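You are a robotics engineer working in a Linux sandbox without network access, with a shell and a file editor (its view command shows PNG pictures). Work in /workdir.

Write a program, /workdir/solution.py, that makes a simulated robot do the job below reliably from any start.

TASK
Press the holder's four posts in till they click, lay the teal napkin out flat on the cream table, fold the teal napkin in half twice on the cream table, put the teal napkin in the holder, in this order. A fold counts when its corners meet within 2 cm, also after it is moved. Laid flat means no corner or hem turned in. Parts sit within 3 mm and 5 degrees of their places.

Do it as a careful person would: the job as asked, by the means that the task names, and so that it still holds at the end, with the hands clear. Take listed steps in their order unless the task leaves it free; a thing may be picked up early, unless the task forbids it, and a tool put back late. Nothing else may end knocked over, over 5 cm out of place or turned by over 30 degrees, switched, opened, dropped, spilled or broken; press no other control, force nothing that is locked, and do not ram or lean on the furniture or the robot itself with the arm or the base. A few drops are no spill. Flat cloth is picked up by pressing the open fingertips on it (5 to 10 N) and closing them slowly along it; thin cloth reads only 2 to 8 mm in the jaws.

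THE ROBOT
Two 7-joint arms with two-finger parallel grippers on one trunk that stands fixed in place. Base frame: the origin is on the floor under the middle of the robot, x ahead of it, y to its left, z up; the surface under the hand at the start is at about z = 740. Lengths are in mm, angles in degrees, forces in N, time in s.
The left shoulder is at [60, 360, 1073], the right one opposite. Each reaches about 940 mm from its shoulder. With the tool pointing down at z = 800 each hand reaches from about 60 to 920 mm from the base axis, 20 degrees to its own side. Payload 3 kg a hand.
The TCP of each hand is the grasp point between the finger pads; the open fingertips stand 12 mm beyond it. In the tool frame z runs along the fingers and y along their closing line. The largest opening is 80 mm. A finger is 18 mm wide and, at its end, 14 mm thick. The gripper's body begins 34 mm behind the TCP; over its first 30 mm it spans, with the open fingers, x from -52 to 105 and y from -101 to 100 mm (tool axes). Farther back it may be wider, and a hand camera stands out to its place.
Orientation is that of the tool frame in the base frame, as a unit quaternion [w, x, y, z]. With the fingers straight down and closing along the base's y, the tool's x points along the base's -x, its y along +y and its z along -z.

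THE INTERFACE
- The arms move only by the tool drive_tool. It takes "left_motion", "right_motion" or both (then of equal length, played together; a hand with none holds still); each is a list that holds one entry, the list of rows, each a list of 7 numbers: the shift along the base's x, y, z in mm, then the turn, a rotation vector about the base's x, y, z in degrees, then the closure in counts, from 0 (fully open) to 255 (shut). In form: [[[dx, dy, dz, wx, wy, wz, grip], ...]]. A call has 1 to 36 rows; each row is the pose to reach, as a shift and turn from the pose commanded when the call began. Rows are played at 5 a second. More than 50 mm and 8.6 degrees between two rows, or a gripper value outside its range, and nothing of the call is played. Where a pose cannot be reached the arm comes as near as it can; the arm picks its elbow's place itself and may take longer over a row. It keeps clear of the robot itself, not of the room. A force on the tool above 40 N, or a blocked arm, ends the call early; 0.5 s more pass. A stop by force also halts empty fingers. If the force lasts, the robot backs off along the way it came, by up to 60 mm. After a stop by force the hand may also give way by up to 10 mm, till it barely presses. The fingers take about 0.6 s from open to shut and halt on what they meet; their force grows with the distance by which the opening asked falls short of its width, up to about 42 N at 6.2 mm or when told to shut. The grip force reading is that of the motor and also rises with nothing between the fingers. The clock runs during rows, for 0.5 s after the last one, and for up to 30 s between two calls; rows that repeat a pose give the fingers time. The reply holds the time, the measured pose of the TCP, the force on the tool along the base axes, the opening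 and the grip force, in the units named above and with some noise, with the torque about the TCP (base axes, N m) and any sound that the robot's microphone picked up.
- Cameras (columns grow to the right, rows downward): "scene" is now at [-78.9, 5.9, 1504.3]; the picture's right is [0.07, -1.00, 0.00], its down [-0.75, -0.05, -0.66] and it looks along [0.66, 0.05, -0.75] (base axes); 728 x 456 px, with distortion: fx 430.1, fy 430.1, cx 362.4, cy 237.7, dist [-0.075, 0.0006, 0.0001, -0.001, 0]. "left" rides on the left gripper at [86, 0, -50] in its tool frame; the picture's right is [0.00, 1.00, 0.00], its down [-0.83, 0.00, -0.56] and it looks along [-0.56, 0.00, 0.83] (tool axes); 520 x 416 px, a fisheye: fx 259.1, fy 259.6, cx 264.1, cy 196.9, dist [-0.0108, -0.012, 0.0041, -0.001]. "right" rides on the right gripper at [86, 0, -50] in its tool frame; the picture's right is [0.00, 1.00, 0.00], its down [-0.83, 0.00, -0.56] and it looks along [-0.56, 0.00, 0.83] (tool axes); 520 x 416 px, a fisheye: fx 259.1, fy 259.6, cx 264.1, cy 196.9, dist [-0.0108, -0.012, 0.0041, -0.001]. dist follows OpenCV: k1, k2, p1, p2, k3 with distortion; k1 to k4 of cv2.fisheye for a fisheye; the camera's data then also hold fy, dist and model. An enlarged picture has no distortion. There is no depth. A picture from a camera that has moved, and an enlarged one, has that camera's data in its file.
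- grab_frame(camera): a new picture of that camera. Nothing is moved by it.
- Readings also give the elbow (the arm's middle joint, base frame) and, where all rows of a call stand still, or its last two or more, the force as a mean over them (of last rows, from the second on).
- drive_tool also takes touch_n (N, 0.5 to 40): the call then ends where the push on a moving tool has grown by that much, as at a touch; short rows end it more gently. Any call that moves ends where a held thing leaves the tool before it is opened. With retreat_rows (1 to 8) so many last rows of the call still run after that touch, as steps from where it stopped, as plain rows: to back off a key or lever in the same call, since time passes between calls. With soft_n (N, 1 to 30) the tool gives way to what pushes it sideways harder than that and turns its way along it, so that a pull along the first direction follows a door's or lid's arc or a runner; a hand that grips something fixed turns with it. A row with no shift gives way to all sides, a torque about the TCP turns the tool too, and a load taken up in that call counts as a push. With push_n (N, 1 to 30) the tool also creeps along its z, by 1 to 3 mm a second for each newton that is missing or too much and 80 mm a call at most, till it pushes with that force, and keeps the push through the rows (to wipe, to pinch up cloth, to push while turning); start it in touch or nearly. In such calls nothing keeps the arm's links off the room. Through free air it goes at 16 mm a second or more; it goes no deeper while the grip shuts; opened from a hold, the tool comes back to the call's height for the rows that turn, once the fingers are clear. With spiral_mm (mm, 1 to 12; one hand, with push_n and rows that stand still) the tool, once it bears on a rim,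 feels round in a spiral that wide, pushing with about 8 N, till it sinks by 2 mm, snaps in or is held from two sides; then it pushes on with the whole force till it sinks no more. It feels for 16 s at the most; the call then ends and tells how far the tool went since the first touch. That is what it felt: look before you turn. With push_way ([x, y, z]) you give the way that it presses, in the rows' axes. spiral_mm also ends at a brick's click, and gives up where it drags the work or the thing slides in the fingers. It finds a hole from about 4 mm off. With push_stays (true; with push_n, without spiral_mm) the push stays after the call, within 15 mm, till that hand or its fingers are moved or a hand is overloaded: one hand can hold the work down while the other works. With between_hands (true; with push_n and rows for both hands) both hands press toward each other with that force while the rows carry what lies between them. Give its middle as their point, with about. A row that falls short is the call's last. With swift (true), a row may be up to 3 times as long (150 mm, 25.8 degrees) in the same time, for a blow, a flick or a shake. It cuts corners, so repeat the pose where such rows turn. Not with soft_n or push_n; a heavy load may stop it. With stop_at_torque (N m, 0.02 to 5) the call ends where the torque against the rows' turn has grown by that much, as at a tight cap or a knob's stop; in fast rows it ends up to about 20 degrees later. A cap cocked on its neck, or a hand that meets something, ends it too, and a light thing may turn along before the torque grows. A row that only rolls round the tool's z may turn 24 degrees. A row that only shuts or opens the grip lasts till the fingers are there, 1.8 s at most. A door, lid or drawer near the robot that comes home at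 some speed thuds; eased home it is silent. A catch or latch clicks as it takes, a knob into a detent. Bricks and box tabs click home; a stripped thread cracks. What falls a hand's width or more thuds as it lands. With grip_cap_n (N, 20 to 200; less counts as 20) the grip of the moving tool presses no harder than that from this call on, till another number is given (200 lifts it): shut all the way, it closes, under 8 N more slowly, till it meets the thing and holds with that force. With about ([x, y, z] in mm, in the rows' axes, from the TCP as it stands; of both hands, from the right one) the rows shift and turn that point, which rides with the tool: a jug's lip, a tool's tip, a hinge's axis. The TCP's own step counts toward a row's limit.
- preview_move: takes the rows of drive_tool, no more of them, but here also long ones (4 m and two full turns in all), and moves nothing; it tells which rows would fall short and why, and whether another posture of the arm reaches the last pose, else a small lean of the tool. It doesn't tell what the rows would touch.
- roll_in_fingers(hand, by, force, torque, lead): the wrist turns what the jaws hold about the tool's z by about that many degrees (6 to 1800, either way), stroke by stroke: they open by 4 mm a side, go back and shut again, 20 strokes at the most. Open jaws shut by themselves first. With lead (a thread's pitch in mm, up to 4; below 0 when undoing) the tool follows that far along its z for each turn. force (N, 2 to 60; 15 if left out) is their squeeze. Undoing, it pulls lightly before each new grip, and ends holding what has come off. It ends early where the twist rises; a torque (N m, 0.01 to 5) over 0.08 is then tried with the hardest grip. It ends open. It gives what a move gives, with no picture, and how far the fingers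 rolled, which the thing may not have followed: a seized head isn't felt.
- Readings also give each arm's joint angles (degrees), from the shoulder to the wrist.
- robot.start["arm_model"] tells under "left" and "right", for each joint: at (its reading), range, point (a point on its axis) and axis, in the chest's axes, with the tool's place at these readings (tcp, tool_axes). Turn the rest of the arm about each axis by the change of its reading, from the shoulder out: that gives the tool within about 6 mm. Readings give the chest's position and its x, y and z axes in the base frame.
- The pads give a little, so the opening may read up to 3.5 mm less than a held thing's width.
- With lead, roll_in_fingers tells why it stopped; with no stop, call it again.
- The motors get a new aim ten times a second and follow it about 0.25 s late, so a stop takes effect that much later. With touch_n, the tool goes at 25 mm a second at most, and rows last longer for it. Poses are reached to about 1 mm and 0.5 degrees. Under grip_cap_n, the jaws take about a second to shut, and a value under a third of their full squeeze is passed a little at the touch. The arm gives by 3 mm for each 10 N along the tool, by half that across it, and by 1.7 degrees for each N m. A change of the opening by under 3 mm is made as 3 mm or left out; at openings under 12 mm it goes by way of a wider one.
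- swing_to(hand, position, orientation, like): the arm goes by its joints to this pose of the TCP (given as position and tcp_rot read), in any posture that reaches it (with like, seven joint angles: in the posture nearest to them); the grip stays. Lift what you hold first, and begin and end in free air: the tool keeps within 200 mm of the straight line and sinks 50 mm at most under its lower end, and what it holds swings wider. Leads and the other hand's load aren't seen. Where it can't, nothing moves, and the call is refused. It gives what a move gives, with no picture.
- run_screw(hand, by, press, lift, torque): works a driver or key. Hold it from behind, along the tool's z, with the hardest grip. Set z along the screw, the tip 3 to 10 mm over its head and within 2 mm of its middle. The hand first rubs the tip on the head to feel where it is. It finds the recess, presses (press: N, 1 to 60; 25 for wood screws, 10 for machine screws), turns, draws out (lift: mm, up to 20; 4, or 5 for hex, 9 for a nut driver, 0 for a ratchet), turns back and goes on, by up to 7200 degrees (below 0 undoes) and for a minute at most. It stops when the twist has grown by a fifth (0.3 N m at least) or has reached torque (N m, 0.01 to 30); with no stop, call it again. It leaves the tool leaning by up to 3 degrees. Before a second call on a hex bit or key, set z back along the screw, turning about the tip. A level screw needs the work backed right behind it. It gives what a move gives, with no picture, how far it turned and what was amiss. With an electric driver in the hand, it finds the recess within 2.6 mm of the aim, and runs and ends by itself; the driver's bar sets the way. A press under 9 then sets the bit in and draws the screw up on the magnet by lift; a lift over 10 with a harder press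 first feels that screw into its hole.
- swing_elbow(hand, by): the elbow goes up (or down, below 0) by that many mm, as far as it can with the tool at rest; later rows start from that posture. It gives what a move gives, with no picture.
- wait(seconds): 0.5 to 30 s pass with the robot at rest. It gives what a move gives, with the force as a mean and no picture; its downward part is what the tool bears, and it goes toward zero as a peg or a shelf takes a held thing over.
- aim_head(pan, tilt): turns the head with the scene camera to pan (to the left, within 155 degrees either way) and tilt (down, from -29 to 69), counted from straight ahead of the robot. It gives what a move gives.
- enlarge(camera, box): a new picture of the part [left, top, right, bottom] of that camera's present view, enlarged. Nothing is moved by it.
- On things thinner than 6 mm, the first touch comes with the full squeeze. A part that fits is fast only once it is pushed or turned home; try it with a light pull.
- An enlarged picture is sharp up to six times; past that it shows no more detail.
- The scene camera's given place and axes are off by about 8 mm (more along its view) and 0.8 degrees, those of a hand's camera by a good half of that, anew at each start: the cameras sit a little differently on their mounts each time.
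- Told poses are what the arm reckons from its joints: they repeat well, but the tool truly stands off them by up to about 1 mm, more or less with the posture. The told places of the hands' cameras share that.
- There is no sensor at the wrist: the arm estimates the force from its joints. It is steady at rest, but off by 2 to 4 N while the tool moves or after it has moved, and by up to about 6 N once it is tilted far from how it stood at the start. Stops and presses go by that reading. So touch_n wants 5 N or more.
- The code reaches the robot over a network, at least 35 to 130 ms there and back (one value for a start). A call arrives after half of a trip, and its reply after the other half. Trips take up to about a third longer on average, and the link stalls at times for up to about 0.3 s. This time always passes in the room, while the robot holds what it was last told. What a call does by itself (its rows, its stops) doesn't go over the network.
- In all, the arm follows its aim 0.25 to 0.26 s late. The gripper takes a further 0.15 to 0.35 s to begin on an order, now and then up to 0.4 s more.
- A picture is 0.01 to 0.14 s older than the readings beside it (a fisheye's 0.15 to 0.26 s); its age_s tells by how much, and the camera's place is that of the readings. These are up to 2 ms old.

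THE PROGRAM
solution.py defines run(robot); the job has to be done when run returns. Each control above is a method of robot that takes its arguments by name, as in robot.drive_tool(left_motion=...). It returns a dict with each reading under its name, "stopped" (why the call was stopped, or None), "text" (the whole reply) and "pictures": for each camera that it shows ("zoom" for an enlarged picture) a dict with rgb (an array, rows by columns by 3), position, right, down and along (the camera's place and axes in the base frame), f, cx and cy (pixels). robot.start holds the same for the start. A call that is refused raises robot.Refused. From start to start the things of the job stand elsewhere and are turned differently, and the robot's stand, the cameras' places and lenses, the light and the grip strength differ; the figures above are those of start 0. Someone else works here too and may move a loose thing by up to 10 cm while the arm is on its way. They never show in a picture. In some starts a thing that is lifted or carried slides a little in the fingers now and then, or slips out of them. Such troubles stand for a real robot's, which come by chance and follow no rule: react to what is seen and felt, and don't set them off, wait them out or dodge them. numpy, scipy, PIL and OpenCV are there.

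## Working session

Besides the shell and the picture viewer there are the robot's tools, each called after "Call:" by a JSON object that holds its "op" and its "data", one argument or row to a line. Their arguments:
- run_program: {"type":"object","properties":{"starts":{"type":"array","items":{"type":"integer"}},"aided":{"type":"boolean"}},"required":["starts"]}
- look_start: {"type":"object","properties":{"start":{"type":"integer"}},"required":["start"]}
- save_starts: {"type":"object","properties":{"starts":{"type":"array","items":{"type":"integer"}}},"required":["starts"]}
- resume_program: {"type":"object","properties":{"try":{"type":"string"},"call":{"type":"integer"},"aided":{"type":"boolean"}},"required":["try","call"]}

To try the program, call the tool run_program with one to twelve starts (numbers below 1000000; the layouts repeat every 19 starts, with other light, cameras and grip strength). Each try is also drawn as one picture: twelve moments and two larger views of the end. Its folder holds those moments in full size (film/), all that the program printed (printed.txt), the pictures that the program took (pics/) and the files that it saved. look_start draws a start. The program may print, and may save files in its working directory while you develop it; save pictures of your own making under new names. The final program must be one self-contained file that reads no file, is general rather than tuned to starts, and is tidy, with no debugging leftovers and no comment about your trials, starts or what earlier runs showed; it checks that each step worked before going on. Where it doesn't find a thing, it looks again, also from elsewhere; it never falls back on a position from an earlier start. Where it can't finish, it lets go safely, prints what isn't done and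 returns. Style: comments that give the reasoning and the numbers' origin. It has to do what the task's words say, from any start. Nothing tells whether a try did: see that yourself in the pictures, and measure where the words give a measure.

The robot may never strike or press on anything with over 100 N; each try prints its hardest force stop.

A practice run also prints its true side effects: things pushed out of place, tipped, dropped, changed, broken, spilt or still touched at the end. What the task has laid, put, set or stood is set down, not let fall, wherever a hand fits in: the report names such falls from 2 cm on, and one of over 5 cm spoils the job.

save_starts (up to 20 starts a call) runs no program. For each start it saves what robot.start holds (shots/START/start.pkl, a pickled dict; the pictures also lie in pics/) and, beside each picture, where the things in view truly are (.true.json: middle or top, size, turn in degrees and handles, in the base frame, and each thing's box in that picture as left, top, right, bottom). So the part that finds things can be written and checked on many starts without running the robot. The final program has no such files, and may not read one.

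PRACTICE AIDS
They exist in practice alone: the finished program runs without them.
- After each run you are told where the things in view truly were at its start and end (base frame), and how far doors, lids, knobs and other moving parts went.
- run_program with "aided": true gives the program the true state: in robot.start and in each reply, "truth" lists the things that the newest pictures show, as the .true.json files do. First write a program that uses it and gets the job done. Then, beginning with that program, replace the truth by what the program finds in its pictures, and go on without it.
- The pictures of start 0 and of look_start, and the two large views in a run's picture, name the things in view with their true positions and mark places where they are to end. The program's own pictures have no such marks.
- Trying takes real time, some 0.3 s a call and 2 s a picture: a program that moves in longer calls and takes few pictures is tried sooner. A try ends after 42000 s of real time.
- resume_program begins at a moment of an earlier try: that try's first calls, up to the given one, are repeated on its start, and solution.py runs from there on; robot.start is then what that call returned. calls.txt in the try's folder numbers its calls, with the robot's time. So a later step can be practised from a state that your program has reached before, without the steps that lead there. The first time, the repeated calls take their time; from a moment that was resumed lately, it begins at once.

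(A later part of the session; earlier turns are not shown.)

Call:
{"op": "run_program", "data": {
  "starts": [0,2,4,7,9,11,14,16],
  "aided": true
}}

```text
start 0: the program ran to its end; ended at 613 s after 359 calls; force stops 1, the hardest at 60 N; side effects: none; picture: runs/016_start0/film.png
truly, at the start (base frame, mm): napkin holder middle [604.0, -82.0, 749.0], turned -96.0 degrees; beech post middle [518.0, 465.0, 778.0], turned -97.0 degrees; beech post middle [568.0, 459.0, 778.0], turned -97.0 degrees; beech post middle [617.0, 452.0, 778.0], turned -97.0 degrees; beech post middle [667.0, 446.0, 778.0], turned -97.0 degrees; teal napkin middle [692.0, 213.0, 761.0], its own corners [[635.0, 243.0, 756.0], [653.0, 93.0, 747.0], [706.0, 264.0, 787.0], [718.0, 358.0, 741.0]], 20% lying open; cream table top [720.0, 70.0, 740.0], turned -90.0 degrees; holder top [604.0, -82.0, 758.0], turned -96.0 degrees; drilled block middle [592.0, 456.0, 749.0], turned -97.0 degrees
truly, at the end (base frame, mm): napkin holder middle [604.0, -282.0, 749.0], turned -90.0 degrees; beech post middle [604.0, -404.0, 779.0], turned -147.0 degrees; beech post middle [726.0, -282.0, 779.0], turned -141.0 degrees; beech post middle [482.0, -282.0, 779.0], turned -137.0 degrees; beech post middle [604.0, -160.0, 779.0], turned -114.0 degrees; teal napkin middle [678.0, 130.0, 743.0], its own corners [[739.0, 397.0, 745.0], [517.0, 125.0, 762.0], [752.0, -140.0, 752.0], [528.0, 137.0, 745.0]], 49% lying open; cream table top [720.0, 70.0, 740.0], turned -90.0 degrees; holder top [604.0, -282.0, 758.0], turned -90.0 degrees; drink can ring pull middle [653.0, -573.0, 1024.0], turned to -0.0 degrees (shut 0.0, open 100.0); drink can middle [648.0, -570.0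, 968.0], turned -120.0 degrees
truly, parts that move: drink can ring pull turns from 0 (shut) to 100 (open) degrees: -0 at the start, -0 to -0 on the way, -0 at the end
aside True 329 318.5
{0, 1, 2, 3} 1089 613.1

start 2: the program ran to its end; ended at 635 s after 339 calls; force stops 0; side effects: none; picture: runs/016_start2/film.png
truly, at the start (base frame, mm): napkin holder middle [452.0, -187.0, 749.0], turned 17.0 degrees; beech post middle [478.0, 430.0, 778.0], turned -78.0 degrees; beech post middle [527.0, 440.0, 778.0], turned -78.0 degrees; beech post middle [576.0, 450.0, 778.0], turned -78.0 degrees; beech post middle [625.0, 460.0, 778.0], turned -78.0 degrees; teal napkin middle [498.0, 251.0, 762.0], its own corners [[417.0, 235.0, 749.0], [541.0, 153.0, 741.0], [486.0, 258.0, 794.0], [416.0, 355.0, 741.0]], 19% lying open; cream table top [570.0, 70.0, 740.0], turned -90.0 degrees; holder top [452.0, -187.0, 758.0], turned 17.0 degrees; drilled block middle [552.0, 445.0, 749.0], turned -78.0 degrees
truly, at the end (base frame, mm): napkin holder middle [452.0, -292.0, 749.0], turned 4.0 degrees; beech post middle [461.0, -413.0, 779.0], turned 170.0 degrees; beech post middle [444.0, -170.0, 779.0], turned -153.0 degrees; beech post middle [331.0, -300.0, 779.0], turned -159.0 degrees; beech post middle [574.0, -283.0, 779.0], turned -138.0 degrees; teal napkin middle [641.0, 155.0, 745.0], its own corners [[410.0, 208.0, 745.0], [619.0, -41.0, 741.0], [624.0, 123.0, 742.0], [626.0, 312.0, 741.0]], 66% lying open; cream table top [570.0, 70.0, 740.0], turned -90.0 degrees; holder top [452.0, -292.0, 758.0], turned 4.0 degrees; drink can ring pull middle [503.0, -573.0, 1024.0], turned to -0.0 degrees (shut 0.0, open 100.0);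 drink can middle [498.0, -570.0, 968.0], turned -120.0 degrees
truly, parts that move: drink can ring pull turns from 0 (shut) to 100 (open) degrees: -0 at the start, -0 to -0 on the way, -0 at the end
aside True 338 315.8
{0, 1, 2, 3} 1140 634.4

start 4: the program ran to its end; ended at 278 s after 222 calls; force stops 0; side effects: none; picture: runs/016_start4/film.png
truly, at the start (base frame, mm): napkin holder middle [570.0, -197.0, 749.0], turned -166.0 degrees; beech post middle [466.0, 343.0, 778.0], turned -87.0 degrees; beech post middle [516.0, 346.0, 778.0], turned -87.0 degrees; beech post middle [566.0, 348.0, 778.0], turned -87.0 degrees; beech post middle [615.0, 351.0, 778.0], turned -87.0 degrees; teal napkin middle [587.0, 187.0, 760.0], its own corners [[524.0, 158.0, 748.0], [614.0, 77.0, 743.0], [570.0, 203.0, 796.0], [542.0, 314.0, 743.0]], 19% lying open; cream table top [670.0, 20.0, 740.0], turned -90.0 degrees; holder top [570.0, -197.0, 758.0], turned -166.0 degrees; drilled block middle [541.0, 347.0, 749.0], turned -87.0 degrees
truly, at the end (base frame, mm): napkin holder middle [575.0, -206.0, 749.0], turned -164.0 degrees; beech post middle [466.0, 343.0, 778.0], turned -87.0 degrees; beech post middle [516.0, 346.0, 778.0], turned -87.0 degrees; beech post middle [566.0, 348.0, 778.0], turned -87.0 degrees; beech post middle [466.0, -243.0, 787.0], turned -134.0 degrees; teal napkin middle [587.0, 187.0, 760.0], its own corners [[524.0, 158.0, 748.0], [614.0, 77.0, 743.0], [570.0, 203.0, 796.0], [542.0, 314.0, 743.0]], 19% lying open; cream table top [670.0, 20.0, 740.0], turned -90.0 degrees; holder top [575.0, -206.0, 758.0], turned -164.0 degrees; drink can ring pull middle [603.0, -623.0, 1024.0], turned to -0.0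 degrees (shut 0.0, open 100.0); drink can middle [598.0, -620.0, 968.0], turned -120.0 degrees
truly, parts that move: drink can ring pull turns from 0 (shut) to 100 (open) degrees: -0 at the start, -0 to -0 on the way, -0 at the end
trouble a post does not click home
set() 325 278.4

start 7: the program ran to its end; ended at 495 s after 297 calls; force stops 2, the hardest at 48 N; side effects: none; picture: runs/016_start7/film.png
truly, at the start (base frame, mm): napkin holder middle [490.0, -12.0, 749.0], turned 87.0 degrees; beech post middle [468.0, 519.0, 778.0], turned -102.0 degrees; beech post middle [517.0, 509.0, 778.0], turned -102.0 degrees; beech post middle [566.0, 498.0, 778.0], turned -102.0 degrees; beech post middle [614.0, 488.0, 778.0], turned -102.0 degrees; teal napkin middle [484.0, 291.0, 764.0], its own corners [[411.0, 277.0, 741.0], [541.0, 198.0, 746.0], [450.0, 296.0, 812.0], [418.0, 423.0, 741.0]], 18% lying open; cream table top [570.0, 120.0, 740.0], turned -90.0 degrees; holder top [490.0, -12.0, 758.0], turned 87.0 degrees; drilled block middle [541.0, 504.0, 749.0], turned -102.0 degrees
truly, at the end (base frame, mm): napkin holder middle [489.0, -235.0, 749.0], turned 90.0 degrees; beech post middle [367.0, -234.0, 779.0], turned -148.0 degrees; beech post middle [490.0, -113.0, 779.0], turned -126.0 degrees; beech post middle [488.0, -357.0, 779.0], turned -133.0 degrees; beech post middle [611.0, -235.0, 779.0], turned -121.0 degrees; teal napkin middle [659.0, 114.0, 745.0], its own corners [[457.0, 222.0, 746.0], [583.0, -100.0, 764.0], [722.0, 132.0, 741.0], [797.0, 318.0, 741.0]], 62% lying open; cream table top [570.0, 120.0, 740.0], turned -90.0 degrees; holder top [489.0, -235.0, 758.0], turned 90.0 degrees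; drink can ring pull middle [503.0, -523.0, 1024.0], turned to -0.0 degrees (shut 0.0, open 100.0); drink can middle [498.0, -520.0, 968.0], turned -120.0 degrees
truly, parts that move: drink can ring pull turns from 0 (shut) to 100 (open) degrees: -0 at the start, -0 to -0 on the way, -0 at the end
aside True 301 267.6
{0, 1, 2, 3} 854 494.4

start 9: the program ran to its end; ended at 651 s after 361 calls; force stops 0; side effects: none; picture: runs/016_start9/film.png
truly, at the start (base frame, mm): napkin holder middle [627.0, -216.0, 749.0], turned -7.0 degrees; beech post middle [588.0, 363.0, 778.0], turned -69.0 degrees; beech post middle [634.0, 382.0, 778.0], turned -69.0 degrees; beech post middle [681.0, 400.0, 778.0], turned -69.0 degrees; beech post middle [727.0, 418.0, 778.0], turned -69.0 degrees; teal napkin middle [584.0, 126.0, 763.0], its own corners [[520.0, 113.0, 741.0], [644.0, 35.0, 742.0], [511.0, 170.0, 769.0], [506.0, 239.0, 741.0]], 17% lying open; cream table top [670.0, 20.0, 740.0], turned -90.0 degrees; holder top [627.0, -216.0, 758.0], turned -7.0 degrees; drilled block middle [658.0, 391.0, 749.0], turned -69.0 degrees
truly, at the end (base frame, mm): napkin holder middle [621.0, -335.0, 749.0], turned -3.0 degrees; beech post middle [615.0, -457.0, 779.0], turned -163.0 degrees; beech post middle [743.0, -341.0, 779.0], turned -154.0 degrees; beech post middle [500.0, -329.0, 779.0], turned -118.0 degrees; beech post middle [627.0, -213.0, 779.0], turned -163.0 degrees; teal napkin middle [717.0, 66.0, 743.0], its own corners [[779.0, 333.0, 753.0], [556.0, 57.0, 748.0], [776.0, -201.0, 754.0], [553.0, 77.0, 746.0]], 44% lying open; cream table top [670.0, 20.0, 740.0], turned -90.0 degrees; holder top [621.0, -335.0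, 758.0], turned -3.0 degrees; drink can ring pull middle [603.0, -623.0, 1024.0], turned to -0.0 degrees (shut 0.0, open 100.0); drink can middle [598.0, -620.0, 968.0], turned -120.0 degrees
truly, parts that move: drink can ring pull turns from 0 (shut) to 100 (open) degrees: -0 at the start, -0 to -0 on the way, -0 at the end
aside True 354 328.7
{0, 1, 2, 3} 1176 650.4

start 11: the program ran to its end; ended at 394 s after 300 calls; force stops 0; side effects: none; picture: runs/016_start11/film.png
truly, at the start (base frame, mm): napkin holder middle [669.0, -214.0, 749.0], turned -94.0 degrees; beech post middle [608.0, 372.0, 778.0], turned -101.0 degrees; beech post middle [657.0, 362.0, 778.0], turned -101.0 degrees; beech post middle [706.0, 352.0, 778.0], turned -101.0 degrees; beech post middle [755.0, 342.0, 778.0], turned -101.0 degrees; teal napkin middle [649.0, 181.0, 763.0], its own corners [[565.0, 176.0, 741.0], [666.0, 65.0, 741.0], [644.0, 150.0, 794.0], [603.0, 307.0, 741.0]], 20% lying open; cream table top [770.0, 20.0, 740.0], turned -90.0 degrees; holder top [669.0, -214.0, 758.0], turned -94.0 degrees; drilled block middle [682.0, 357.0, 749.0], turned -101.0 degrees
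truly, at the end (base frame, mm): napkin holder middle [668.0, -211.0, 749.0], turned -95.0 degrees; beech post middle [608.0, 373.0, 778.0], turned -102.0 degrees; beech post middle [832.0, -223.0, 756.0], turned -77.0 degrees; beech post middle [546.0, -201.0, 779.0], turned -137.0 degrees; beech post middle [678.0, -90.0, 779.0], turned -124.0 degrees; teal napkin middle [649.0, 181.0, 763.0], its own corners [[565.0, 176.0, 741.0], [666.0, 65.0, 741.0], [644.0, 150.0, 794.0], [603.0, 307.0, 741.0]], 20% lying open; cream table top [770.0, 20.0, 740.0], turned -90.0 degrees; holder top [668.0, -211.0, 758.0], turned -95.0 degrees
truly, parts that move: drink can ring pull turns from 0 (shut) to 100 (open) degrees: -0 at the start, -0 to -0 on the way, -0 at the end
trouble a post does not click home
{1, 2} 436 394.2

start 14: the program ran to its end; ended at 242 s after 170 calls; force stops 1, the hardest at 46 N; side effects: none; picture: runs/016_start14/film.png
truly, at the start (base frame, mm): napkin holder middle [519.0, -75.0, 749.0], turned 15.0 degrees; beech post middle [467.0, 458.0, 778.0], turned -89.0 degrees; beech post middle [517.0, 459.0, 778.0], turned -89.0 degrees; beech post middle [567.0, 461.0, 778.0], turned -89.0 degrees; beech post middle [617.0, 462.0, 778.0], turned -89.0 degrees; teal napkin middle [459.0, 200.0, 767.0], its own corners [[388.0, 167.0, 745.0], [512.0, 99.0, 741.0], [444.0, 160.0, 820.0], [405.0, 347.0, 741.0]], 17% lying open; cream table top [620.0, 70.0, 740.0], turned -90.0 degrees; holder top [519.0, -75.0, 758.0], turned 15.0 degrees; drilled block middle [542.0, 460.0, 749.0], turned -89.0 degrees
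truly, at the end (base frame, mm): napkin holder middle [519.0, -76.0, 749.0], turned 16.0 degrees; beech post middle [467.0, 458.0, 778.0], turned -89.0 degrees; beech post middle [517.0, 459.0, 778.0], turned -89.0 degrees; beech post middle [567.0, 461.0, 778.0], turned -89.0 degrees; beech post middle [581.0, -253.0, 747.0], turned -153.0 degrees; teal napkin middle [459.0, 200.0, 767.0], its own corners [[388.0, 167.0, 745.0], [512.0, 99.0, 741.0], [444.0, 160.0, 820.0], [405.0, 347.0, 741.0]], 17% lying open; cream table top [620.0, 70.0, 740.0], turned -90.0 degrees; holder top [519.0, -76.0, 758.0], turned 16.0 degrees; drink can ring pull middle [553.0, -573.0, 1024.0], turned to -0.0 degrees (shut 0.0, open 100.0); drink can middle [548.0, -570.0, 968.0], turned -120.0 degrees
truly, parts that move: drink can ring pull turns from 0 (shut) to 100 (open) degrees: -0 at the start, -0 to -0 on the way, -0 at the end
trouble a post does not click home
set() 279 242.0

start 16: the program ran to its end; ended at 184 s after 132 calls; force stops 0; side effects: none; picture: runs/016_start16/film.png
truly, at the start (base frame, mm): napkin holder middle [546.0, -122.0, 749.0], turned -94.0 degrees; beech post middle [317.0, 365.0, 778.0], turned -98.0 degrees; beech post middle [367.0, 358.0, 778.0], turned -98.0 degrees; beech post middle [416.0, 352.0, 778.0], turned -98.0 degrees; beech post middle [466.0, 345.0, 778.0], turned -98.0 degrees; teal napkin middle [467.0, 211.0, 762.0], its own corners [[387.0, 223.0, 741.0], [462.0, 109.0, 742.0], [444.0, 224.0, 805.0], [435.0, 329.0, 744.0]], 18% lying open; cream table top [570.0, 20.0, 740.0], turned -90.0 degrees; holder top [546.0, -122.0, 758.0], turned -94.0 degrees; drilled block middle [391.0,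 355.0, 749.0], turned -98.0 degrees
truly, at the end (base frame, mm): napkin holder middle [543.0, -120.0, 749.0], turned -95.0 degrees; beech post middle [317.0, 365.0, 778.0], turned -96.0 degrees; beech post middle [367.0, 360.0, 778.0], turned -96.0 degrees; beech post middle [421.0, -110.0, 780.0], turned -155.0 degrees; beech post middle [552.0, 2.0, 779.0], turned -127.0 degrees; teal napkin middle [467.0, 211.0, 762.0], its own corners [[387.0, 223.0, 741.0], [462.0, 109.0, 742.0], [443.0, 224.0, 805.0], [434.0, 330.0, 742.0]], 18% lying open; cream table top [570.0, 20.0, 740.0], turned -90.0 degrees; holder top [543.0, -120.0, 758.0], turned -95.0 degrees; drink can ring pull middle [503.0, -623.0, 1024.0], turned to -0.0 degrees (shut 0.0, open 100.0); drink can middle [498.0, -620.0, 968.0], turned -120.0 degrees
truly, parts that move: drink can ring pull turns from 0 (shut) to 100 (open) degrees: -0 at the start, -0 to -0 on the way, -0 at the end
trouble a post does not click home
{1} 203 183.5
```

```bash
cd /workdir; cat > src/lg.sh <<'E'
#!/bin/bash
# usage: lg.sh RUNDIR [sed range | -N for tail] [width] [extra grep -v]
f() { grep -v "   holder \[\|mounts\|   block \[\|   post \[\|as was asked\|   bar \|   lying \[${4:+\|$4}" $1/log.txt | sed 's/; the commanded pose.*{/ {/; s/stopped in //; s/ lean \[ *-\?0\.[0-9]* *-\?0\.[0-9]* *\]//g; s/np.float64//g; s/array//g; s/\.0\b//g; s/  */ /g' | cut -c1-${3:-150}; }
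if [[ $2 == -* ]]; then f "$@" | tail $2; else f "$@" | sed -n "${2:-1,40}p"; fi
E
for s in 4 11 14 16; do echo == $s; src/lg.sh runs/016_start$s 1,400 330 | awk '/push/{printf "%s", " |"$2":"$3$4","$5","$6; next}{print "\n"$0}' | grep -v '^$' | sed 's/<\[//g' | tail -7 | cut -c1-620; done
```

```text
== 4
 |9:467.1,-213.3,798.8]
 set_in hole [ 450.1 -224.5] foot [ 459.3 -207.5] 0.55  467.1 -213.3 798.8] yaw -56> [([466, 343, 778], 0, -87), ([516, 346, 778], 0, -87), ([566, 348, 778], 0, -87), ([468, -215, 793], 0, -145)]
 |9:458.9,-232.1,798.9] |9:459.8,-232.7,798.6] |9:457.6,-230.7,798.8] |9:457.5,-228.,798.5] |9:460.5,-234.,798.3] |9:456.,-228.2,798.3] |9:461.4,-235.1,798.5] |9:455.5,-226.2,798.4] |9:460.2,-231.7,798.2] |9:458.3,-232.3,798.2] |9:468.2,-213.7,797.9]
 set_in hole [ 450.1 -224.1] foot [ 463.2 -203.1] 0.55  468.2 -213.7 797.9] yaw -57> [([466, 343, 778], 0, -87), ([516, 346, 778], 0, -87), ([566, 348, 778], 0, -87), ([469, -215, 793], 3, -146)]
 |9:455.7,-235.5,797.8] |9:456.7,-237.1,797.7] |9:454.4,-234.6,797.5] |9:454.6,-233.1,797.8] |9:457.4,-238.4,797.6] |9:453.2,-232.5,797.6] |9:458.5,-239.8,797.8] |9:452.6,-230.7,797.3] |9:456.9,-234.8,797.6] |9:454.6,-237.3,797.4] |9:467.4,-214.,797.5]
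 set_in hole [ 449.9 -224.7] foot [ 460. -205.2] 0.57  467.4 -214. 797.5] yaw -56> [([466, 343, 778], 0, -87), ([516, 346, 778], 0, -87), ([566, 348, 778], 0, -87), ([468, -214, 793], 6, -143)]
 |9:458.4,-235.3,797.2] |9:459.6,-235.7,797. |9:457.1,-233.2,796.9] |9:456.8,-232.2,796.9] |9:460.2,-237.1,796.9] |9:455.1,-230.6,795.5] |14:455.4,-230.8,795.5] |9:460.6,-238.6,796.7] |14:460.8,-239.,796.6] |9:454.3,-230.3,795.1] |14:454.5,-230.6,795. |9:458.4,-234.8,795. |14:458.4,-235.,795. |9:457.3,-235.,791.7] |9:457.3,-235.1,791.7] |9:450.2,-224.5,817.5] |9:450.1,-224.,810.4] |9:449.6,-224.,803.8] |9:449.6,-223.6,796.1] |9:449.7,-223.8,789.2] |30:450.6,-225.6,775.2] |9:449.7,-223.1,807.2] |9:450.,-223.7,791.7] |9:450.3,-223.8,777.6] |9:451.5,-224.1,775.9] |30:452.8,-224.4,775. |9:447.3,-223.9,805.2] |9:447.4
== 11
 |9:783.8,-203.4,799.9]
 set_in hole [ 786.8 -223.7] foot [ 778. -205.2] 0.63  783.8 -203.4 799.9] yaw 10> [([608, 373, 778], 0, -102), ([783, -203, 793], 0, -147), ([546, -201, 779], 0, -137), ([678, -90, 779], 0, -124)]
 |9:794.4,-220.8,799.8] |9:795.8,-221.8,799.5] |9:792.9,-221.9,799.8] |9:790.9,-222.5,798.3] |14:791.1,-222.4,798.3] |9:796.7,-221.3,799.6] |9:790.6,-223.,799. |14:790.9,-223.,798.9] |9:798.2,-221.1,798.8] |14:798.4,-221.,798.7] |9:788.1,-223.1,798.8] |14:788.3,-223.,798.8] |9:794.4,-220.9,798. |14:794.8,-220.9,797.9] |9:794.5,-223.5,798.8] |14:794.9,-223.3,798.8] |9:789.5,-243.8,798.9]
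 set_in hole [ 789. -223.4] foot [ 782.3 -245.8] 0.75  789.5 -243.8 798.9] yaw 11> [([608, 373, 778], 0, -102), ([787, -244, 793], 11, -147), ([547, -201, 779], 0, -137), ([679, -90, 779], 0, -124)]
 |9:798.1,-221.,797.7] |14:798.3,-220.9,797.6] |9:799.5,-220.4,797. |14:799.9,-220.2,796.8] |9:796.2,-221.7,797.4] |14:796.5,-221.9,797.4] |9:794.7,-221.6,797.2] |14:795.4,-221.6,797. |9:801.4,-219.7,795.2] |14:801.8,-219.7,795.1] |9:793.6,-221.4,797.2] |14:794.,-221.4,797.1] |9:802.4,-219.8,794.3] |14:802.8,-219.7,794.1] |9:791.4,-222.1,797.3] |14:791.8,-222.2,797.1] |9:797.6,-220.3,795.5] |14:798.,-220.3,795.3] |9:798.5,-221.3,794.9] |9:798.7,-221.3,794.8] |14:799.5,-221.4,794.7] |9:784.4,-202.4,796.2]
 set_in hole [ 786.3 -223. ] foot [ 769.2 -205.4] 0.81  784.4 -202.4 796.2] yaw 10> [([608, 373, 778], 0, -102), ([779, -203, 792], 23, -149), ([545, -201, 779], 0, -137), ([677, -90, 779], 0, -124)]
 |9:804.2,-219.2,792.4] |14:804.9,-219.1,791.8] |9:805.3,-219.,790.7] |9:806.,-219.2,789.9] |9:785.6,-222.,814.7] |9:784.9,-221.7,800. |9:786.3,-221.7,790.9] |9:785.7,-221.6,773.7] |9:785.6,-221.9,770.9] |30:786.1,-221.7,770.5] |9:787.7,-221.8,803. |9:787.2,-221.9,788.1] |9:787.5,-221.6,771.1] |9:787.4,-221.6,771. |30:787.9,-221.5,771. |9:787.9,-222.6,803.5] |9:787.5,-222.5,786. |9:787.3,-222.7,771. |9:787.5,-222.6,770.8] |30:788.1,-222.1,770.9]
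== 14
 |9:554.2,-198.6,799.3] |9:554.6,-199.5,799. |14:554.8,-199.6,799. |9:552.7,-198.,799. |14:552.9,-198.2,799. |9:551.8,-195.7,797.9] |14:552.,-195.8,797.9] |9:555.2,-200.3,798.9] |14:555.7,-201.1,799. |9:550.9,-195.3,798. |14:551.1,-195.3,797.9] |9:556.7,-201.7,798.1] |14:556.9,-201.9,798.1] |9:549.8,-193.7,798.1] |14:550.7,-194.6,797.7] |9:554.7,-197.5,797. |14:555.1,-198.3,796.7] |9:553.8,-199.7,797.1] |14:554.5,-200.4,797. |9:533.5,-201.,797.6]
 set_in hole None foot [ 530.1 -197. ] 0.78  533.5 -201. 797.6] yaw -48> [([467, 458, 778], 0, -89), ([517, 459, 778], 0, -89), ([567, 461, 778], 0, -89), ([532, -198, 793], 11, -137)]
 |9:567.4,-182.7,797.5]
 set_in hole [ 552.5 -196.2] foot [ 563.6 -178.5] 0.76  567.4 -182.7 797.5] yaw -48> [([467, 458, 778], 0, -89), ([517, 459, 778], 0, -89), ([567, 461, 778], 0, -89), ([566, -180, 793], 12, -137)]
 |9:557.9,-202.3,795.5] |14:558.1,-202.6,795.3] |9:559.7,-203.6,794.6] |14:559.9,-203.9,794.4] |9:556.7,-200.6,795.4] |14:557.,-201.,795.2] |9:555.,-200.1,795.6] |14:556.3,-201.3,795.2] |9:560.1,-204.6,793.2] |14:560.4,-205.,792.9] |9:555.5,-198.3,795.2] |14:555.7,-198.7,795.1] |9:561.,-206.3,789.8] |9:561.,-206.3,789.8] |9:551.2,-194.7,811.3] |9:551.,-194.3,803.3] |9:551.,-194.4,797. |9:550.7,-194.6,780. |9:551.3,-195.2,772. |30:552.5,-196.7,772. |9:550.7,-194.6,801.8] |9:551.1,-194.6,785.5] |9:551.3,-194.5,772.2] |30:552.5,-195.8,772.2] |9:551.,-194.5,799. |9:551.1,-194.4,780.7] |9:551.9,-195.2,772.2]
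 stop: row 3 (left hand): the force on the tool passed its limit at 46 N (the readings are from after the {'left':  553. -195.8 772.3] yaw -48>}
 |30:553.,-195.8,772.3] |30:554.,-197.,772.]
== 16
 |9:553.3-0.8,786.5],yaw |9:553.6-0.9,786.5],yaw |9:553.7-0.9,786.5],yaw |9:554.-1.,826.7],yaw
 heard snap 80.7
 |30:555.1-1.5,825.6],yaw
 grip left 416.2 353.6 785. ] yaw -7> w 14 t 92.2
 |9:440.1,-102.1,798.9]
 set_in hole [ 424.6 -113.6] foot [ 441.3 -102.1] 0.73  440.1 -102.1 798.9] yaw -52> [([317, 365, 778], 0, -96), ([367, 360, 778], 0, -96), ([440, -102, 793], 1, -143), ([554, -1, 779], 0, -127)]
 |9:424.4,-115.,797.5] |14:424.4,-115.1,797.4] |9:425.6,-115.1,798. |14:425.8,-115.5,798. |9:423.6,-113.8,798.1] |14:423.6,-114.1,798. |9:422.9,-112.6,798.3] |9:426.1,-116.7,797.4] |14:426.5,-117.5,797.3] |9:421.8,-111.7,797.9] |14:421.9,-111.9,797.9] |9:427.2,-118.,798.5] |9:421.,-110.4,798. |14:421.2,-111.2,798. |9:425.2,-114.5,792.2] |9:425.2,-114.5,792.1] |9:423.8,-113.5,833.6] |30:424.2,-113.7,833.5] |9:424.5,-113.8,833.6] |30:424.7,-114.2,833.1] |9:424.6,-113.8,833.2] |30:424.8,-114.1,832.9]
```

```bash
cd /workdir && cat > /tmp/ins.py <<'E'
import re,ast,glob,sys,numpy as np
v=lambda x: None if x=='None' else np.array([float(a) for a in x.strip('[]').split()])
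for d in sorted(sum((glob.glob(f'/workdir/runs/{r}_*') for r in sys.argv[1:]),[])):
    L=open(d+'/log.txt').read().split('\n'); out=[]
    for i,l in enumerate(L):
        if 'set_in' not in l: continue
        m=re.match(r'\s*set_in hole (None|\[[^\]]*\]) foot (\[[^\]]*\]) ([\d.]+) <(\[[^\]]*\]) yaw (-?\d+) lean (\[[^\]]*\])> (.*)',l)
        hole,foot,sc,p,yaw=v(m[1]),v(m[2]),float(m[3]),v(m[4]),np.radians(float(m[5]))
        if hole is None or abs(p[2]-799)>2.5: continue
        R=np.array([[np.cos(yaw),np.sin(yaw)],[-np.sin(yaw),np.cos(yaw)]])
        t=min(ast.literal_eval(m[7]),key=lambda t:np.hypot(t[0][0]-p[0],t[0][1]-p[1]))
        n=0;res=None
        for x in L[i+1:]:
            if 'stop' in x: continue
            if 'push' not in x: break
            q=v(re.search(r'<(\[[^\]]*\])',x)[1]); n+=1
            if q[2]<p[2]-5: res=q; break
        if res is not None and t[1]<3:
            f=lambda a:'%4.1f,%4.1f'%tuple(R@a)
            out.append(f"{'L' if yaw<-0.3 or p[1]>-60 and yaw<0 else 'R'} in-hole {f(res[:2]-hole)} foot {f(foot-p[:2])} true {f(np.array(t[0][:2])-p[:2])} n{n}")
    print(d[-10:],' | '.join(out))
E
python3 /tmp/ins.py 015 016
```

```text
015_start1 L in-hole -91.9,-10.9 foot -4.6, 0.7 true -0.5,-0.2 n2 | L in-hole  2.4,-0.7 foot -2.2, 1.0 true -2.8, 0.5 n2 | R in-hole  2.2, 0.9 foot -2.0,-1.1 true -4.5,-0.4 n1 | R in-hole  2.5, 1.2 foot -2.4,-1.6 true -4.2,-0.2 n1 | R in-hole  1.8, 1.6 foot -1.6,-1.1 true -3.8, 0.0 n1
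15_start13 L in-hole -112.0, 7.8 foot  0.7, 0.1 true -0.3,-0.0 n2 | L in-hole  1.1, 0.1 foot -0.1, 0.4 true -1.0, 0.3 n1 | R in-hole  0.4, 0.6 foot -0.2,-0.4 true  0.4,-0.6 n1
15_start15 L in-hole -237.9,54.0 foot -0.0,-1.3 true  1.4,-0.5 n2 | L in-hole  1.0, 0.7 foot -0.3,-0.8 true  0.3,-0.4 n1 | R in-hole  3.4,-0.5 foot -2.8, 0.1 true -1.6, 0.4 n1
15_start17 R in-hole  1.4, 0.1 foot -1.0, 0.2 true -0.9,-0.5 n2 | R in-hole  1.0, 0.3 foot -0.6, 0.5 true -0.4,-0.8 n2 | R in-hole  0.3,-0.2 foot  0.0, 0.0 true  0.7,-0.5 n2 | R in-hole  1.6,-0.1 foot -1.3,-0.0 true -0.4,-0.4 n1
015_start5 L in-hole  0.9, 0.6 foot -0.3,-0.3 true  1.1,-0.0 n2
015_start7 L in-hole -0.4,-1.4 foot  1.3, 1.3 true -0.8, 1.5 n2 | L in-hole -0.1,-1.4 foot  0.7, 1.5 true -1.1, 2.0 n1 | L in-hole -0.3,-1.0 foot -0.2, 0.8 true -1.2, 2.2 n1
016_start0 L in-hole -2.3, 0.3 foot  0.6, 0.1 true  0.2, 0.0 n6 | L in-hole  1.8,-0.1 foot -0.3, 0.3 true -0.9, 0.4 n2 | R in-hole  3.2,-0.0 foot -1.4, 0.2 true -1.2,-0.3 n3 | R in-hole  2.7,-0.8 foot -1.5, 0.6 true -2.0, 0.5 n1
16_start11 L in-hole  1.8, 0.2 foot  0.2,-0.6 true -1.2, 1.0 n1 | L in-hole -2.9, 0.4 foot  1.6,-0.3 true -0.1, 0.5 n8
16_start14 
16_start16 L in-hole -0.2,-0.6 foot  1.8, 0.3 true  0.1,-0.0 n1 | L in-hole  1.1,-0.1 foot  0.7, 0.9 true -0.1,-0.0 n15
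016_start2 L in-hole  0.3, 0.3 foot  0.8, 0.0 true -0.7, 0.7 n1 | L in-hole  1.4,-0.5 foot  1.2, 0.3 true -0.6, 0.1 n2 | L in-hole -0.2,-0.5 foot  1.4, 0.4 true -0.7, 0.4 n1 | R in-hole  4.7, 0.6 foot -2.0,-1.1 true -1.9, 0.1 n3
016_start4 
016_start7 L in-hole  1.0,-0.9 foot  1.9, 0.8 true -0.9, 2.1 n2 | L in-hole  2.3,-0.8 foot  2.0, 0.4 true -0.1, 2.1 n8 | L in-hole  0.0,-0.8 foot  1.5, 1.1 true -0.3, 2.0 n1 | L in-hole -0.4,-0.7 foot  1.6, 0.7 true -0.5, 1.2 n1
016_start9 L in-hole  0.2, 0.8 foot  1.0,-0.3 true -0.6,-0.6 n1 | L in-hole  1.0,-0.2 foot  0.2,-0.1 true -1.4,-0.5 n1 | R in-hole  2.0,-0.5 foot -2.0,-0.0 true -1.3,-0.3 n4
```

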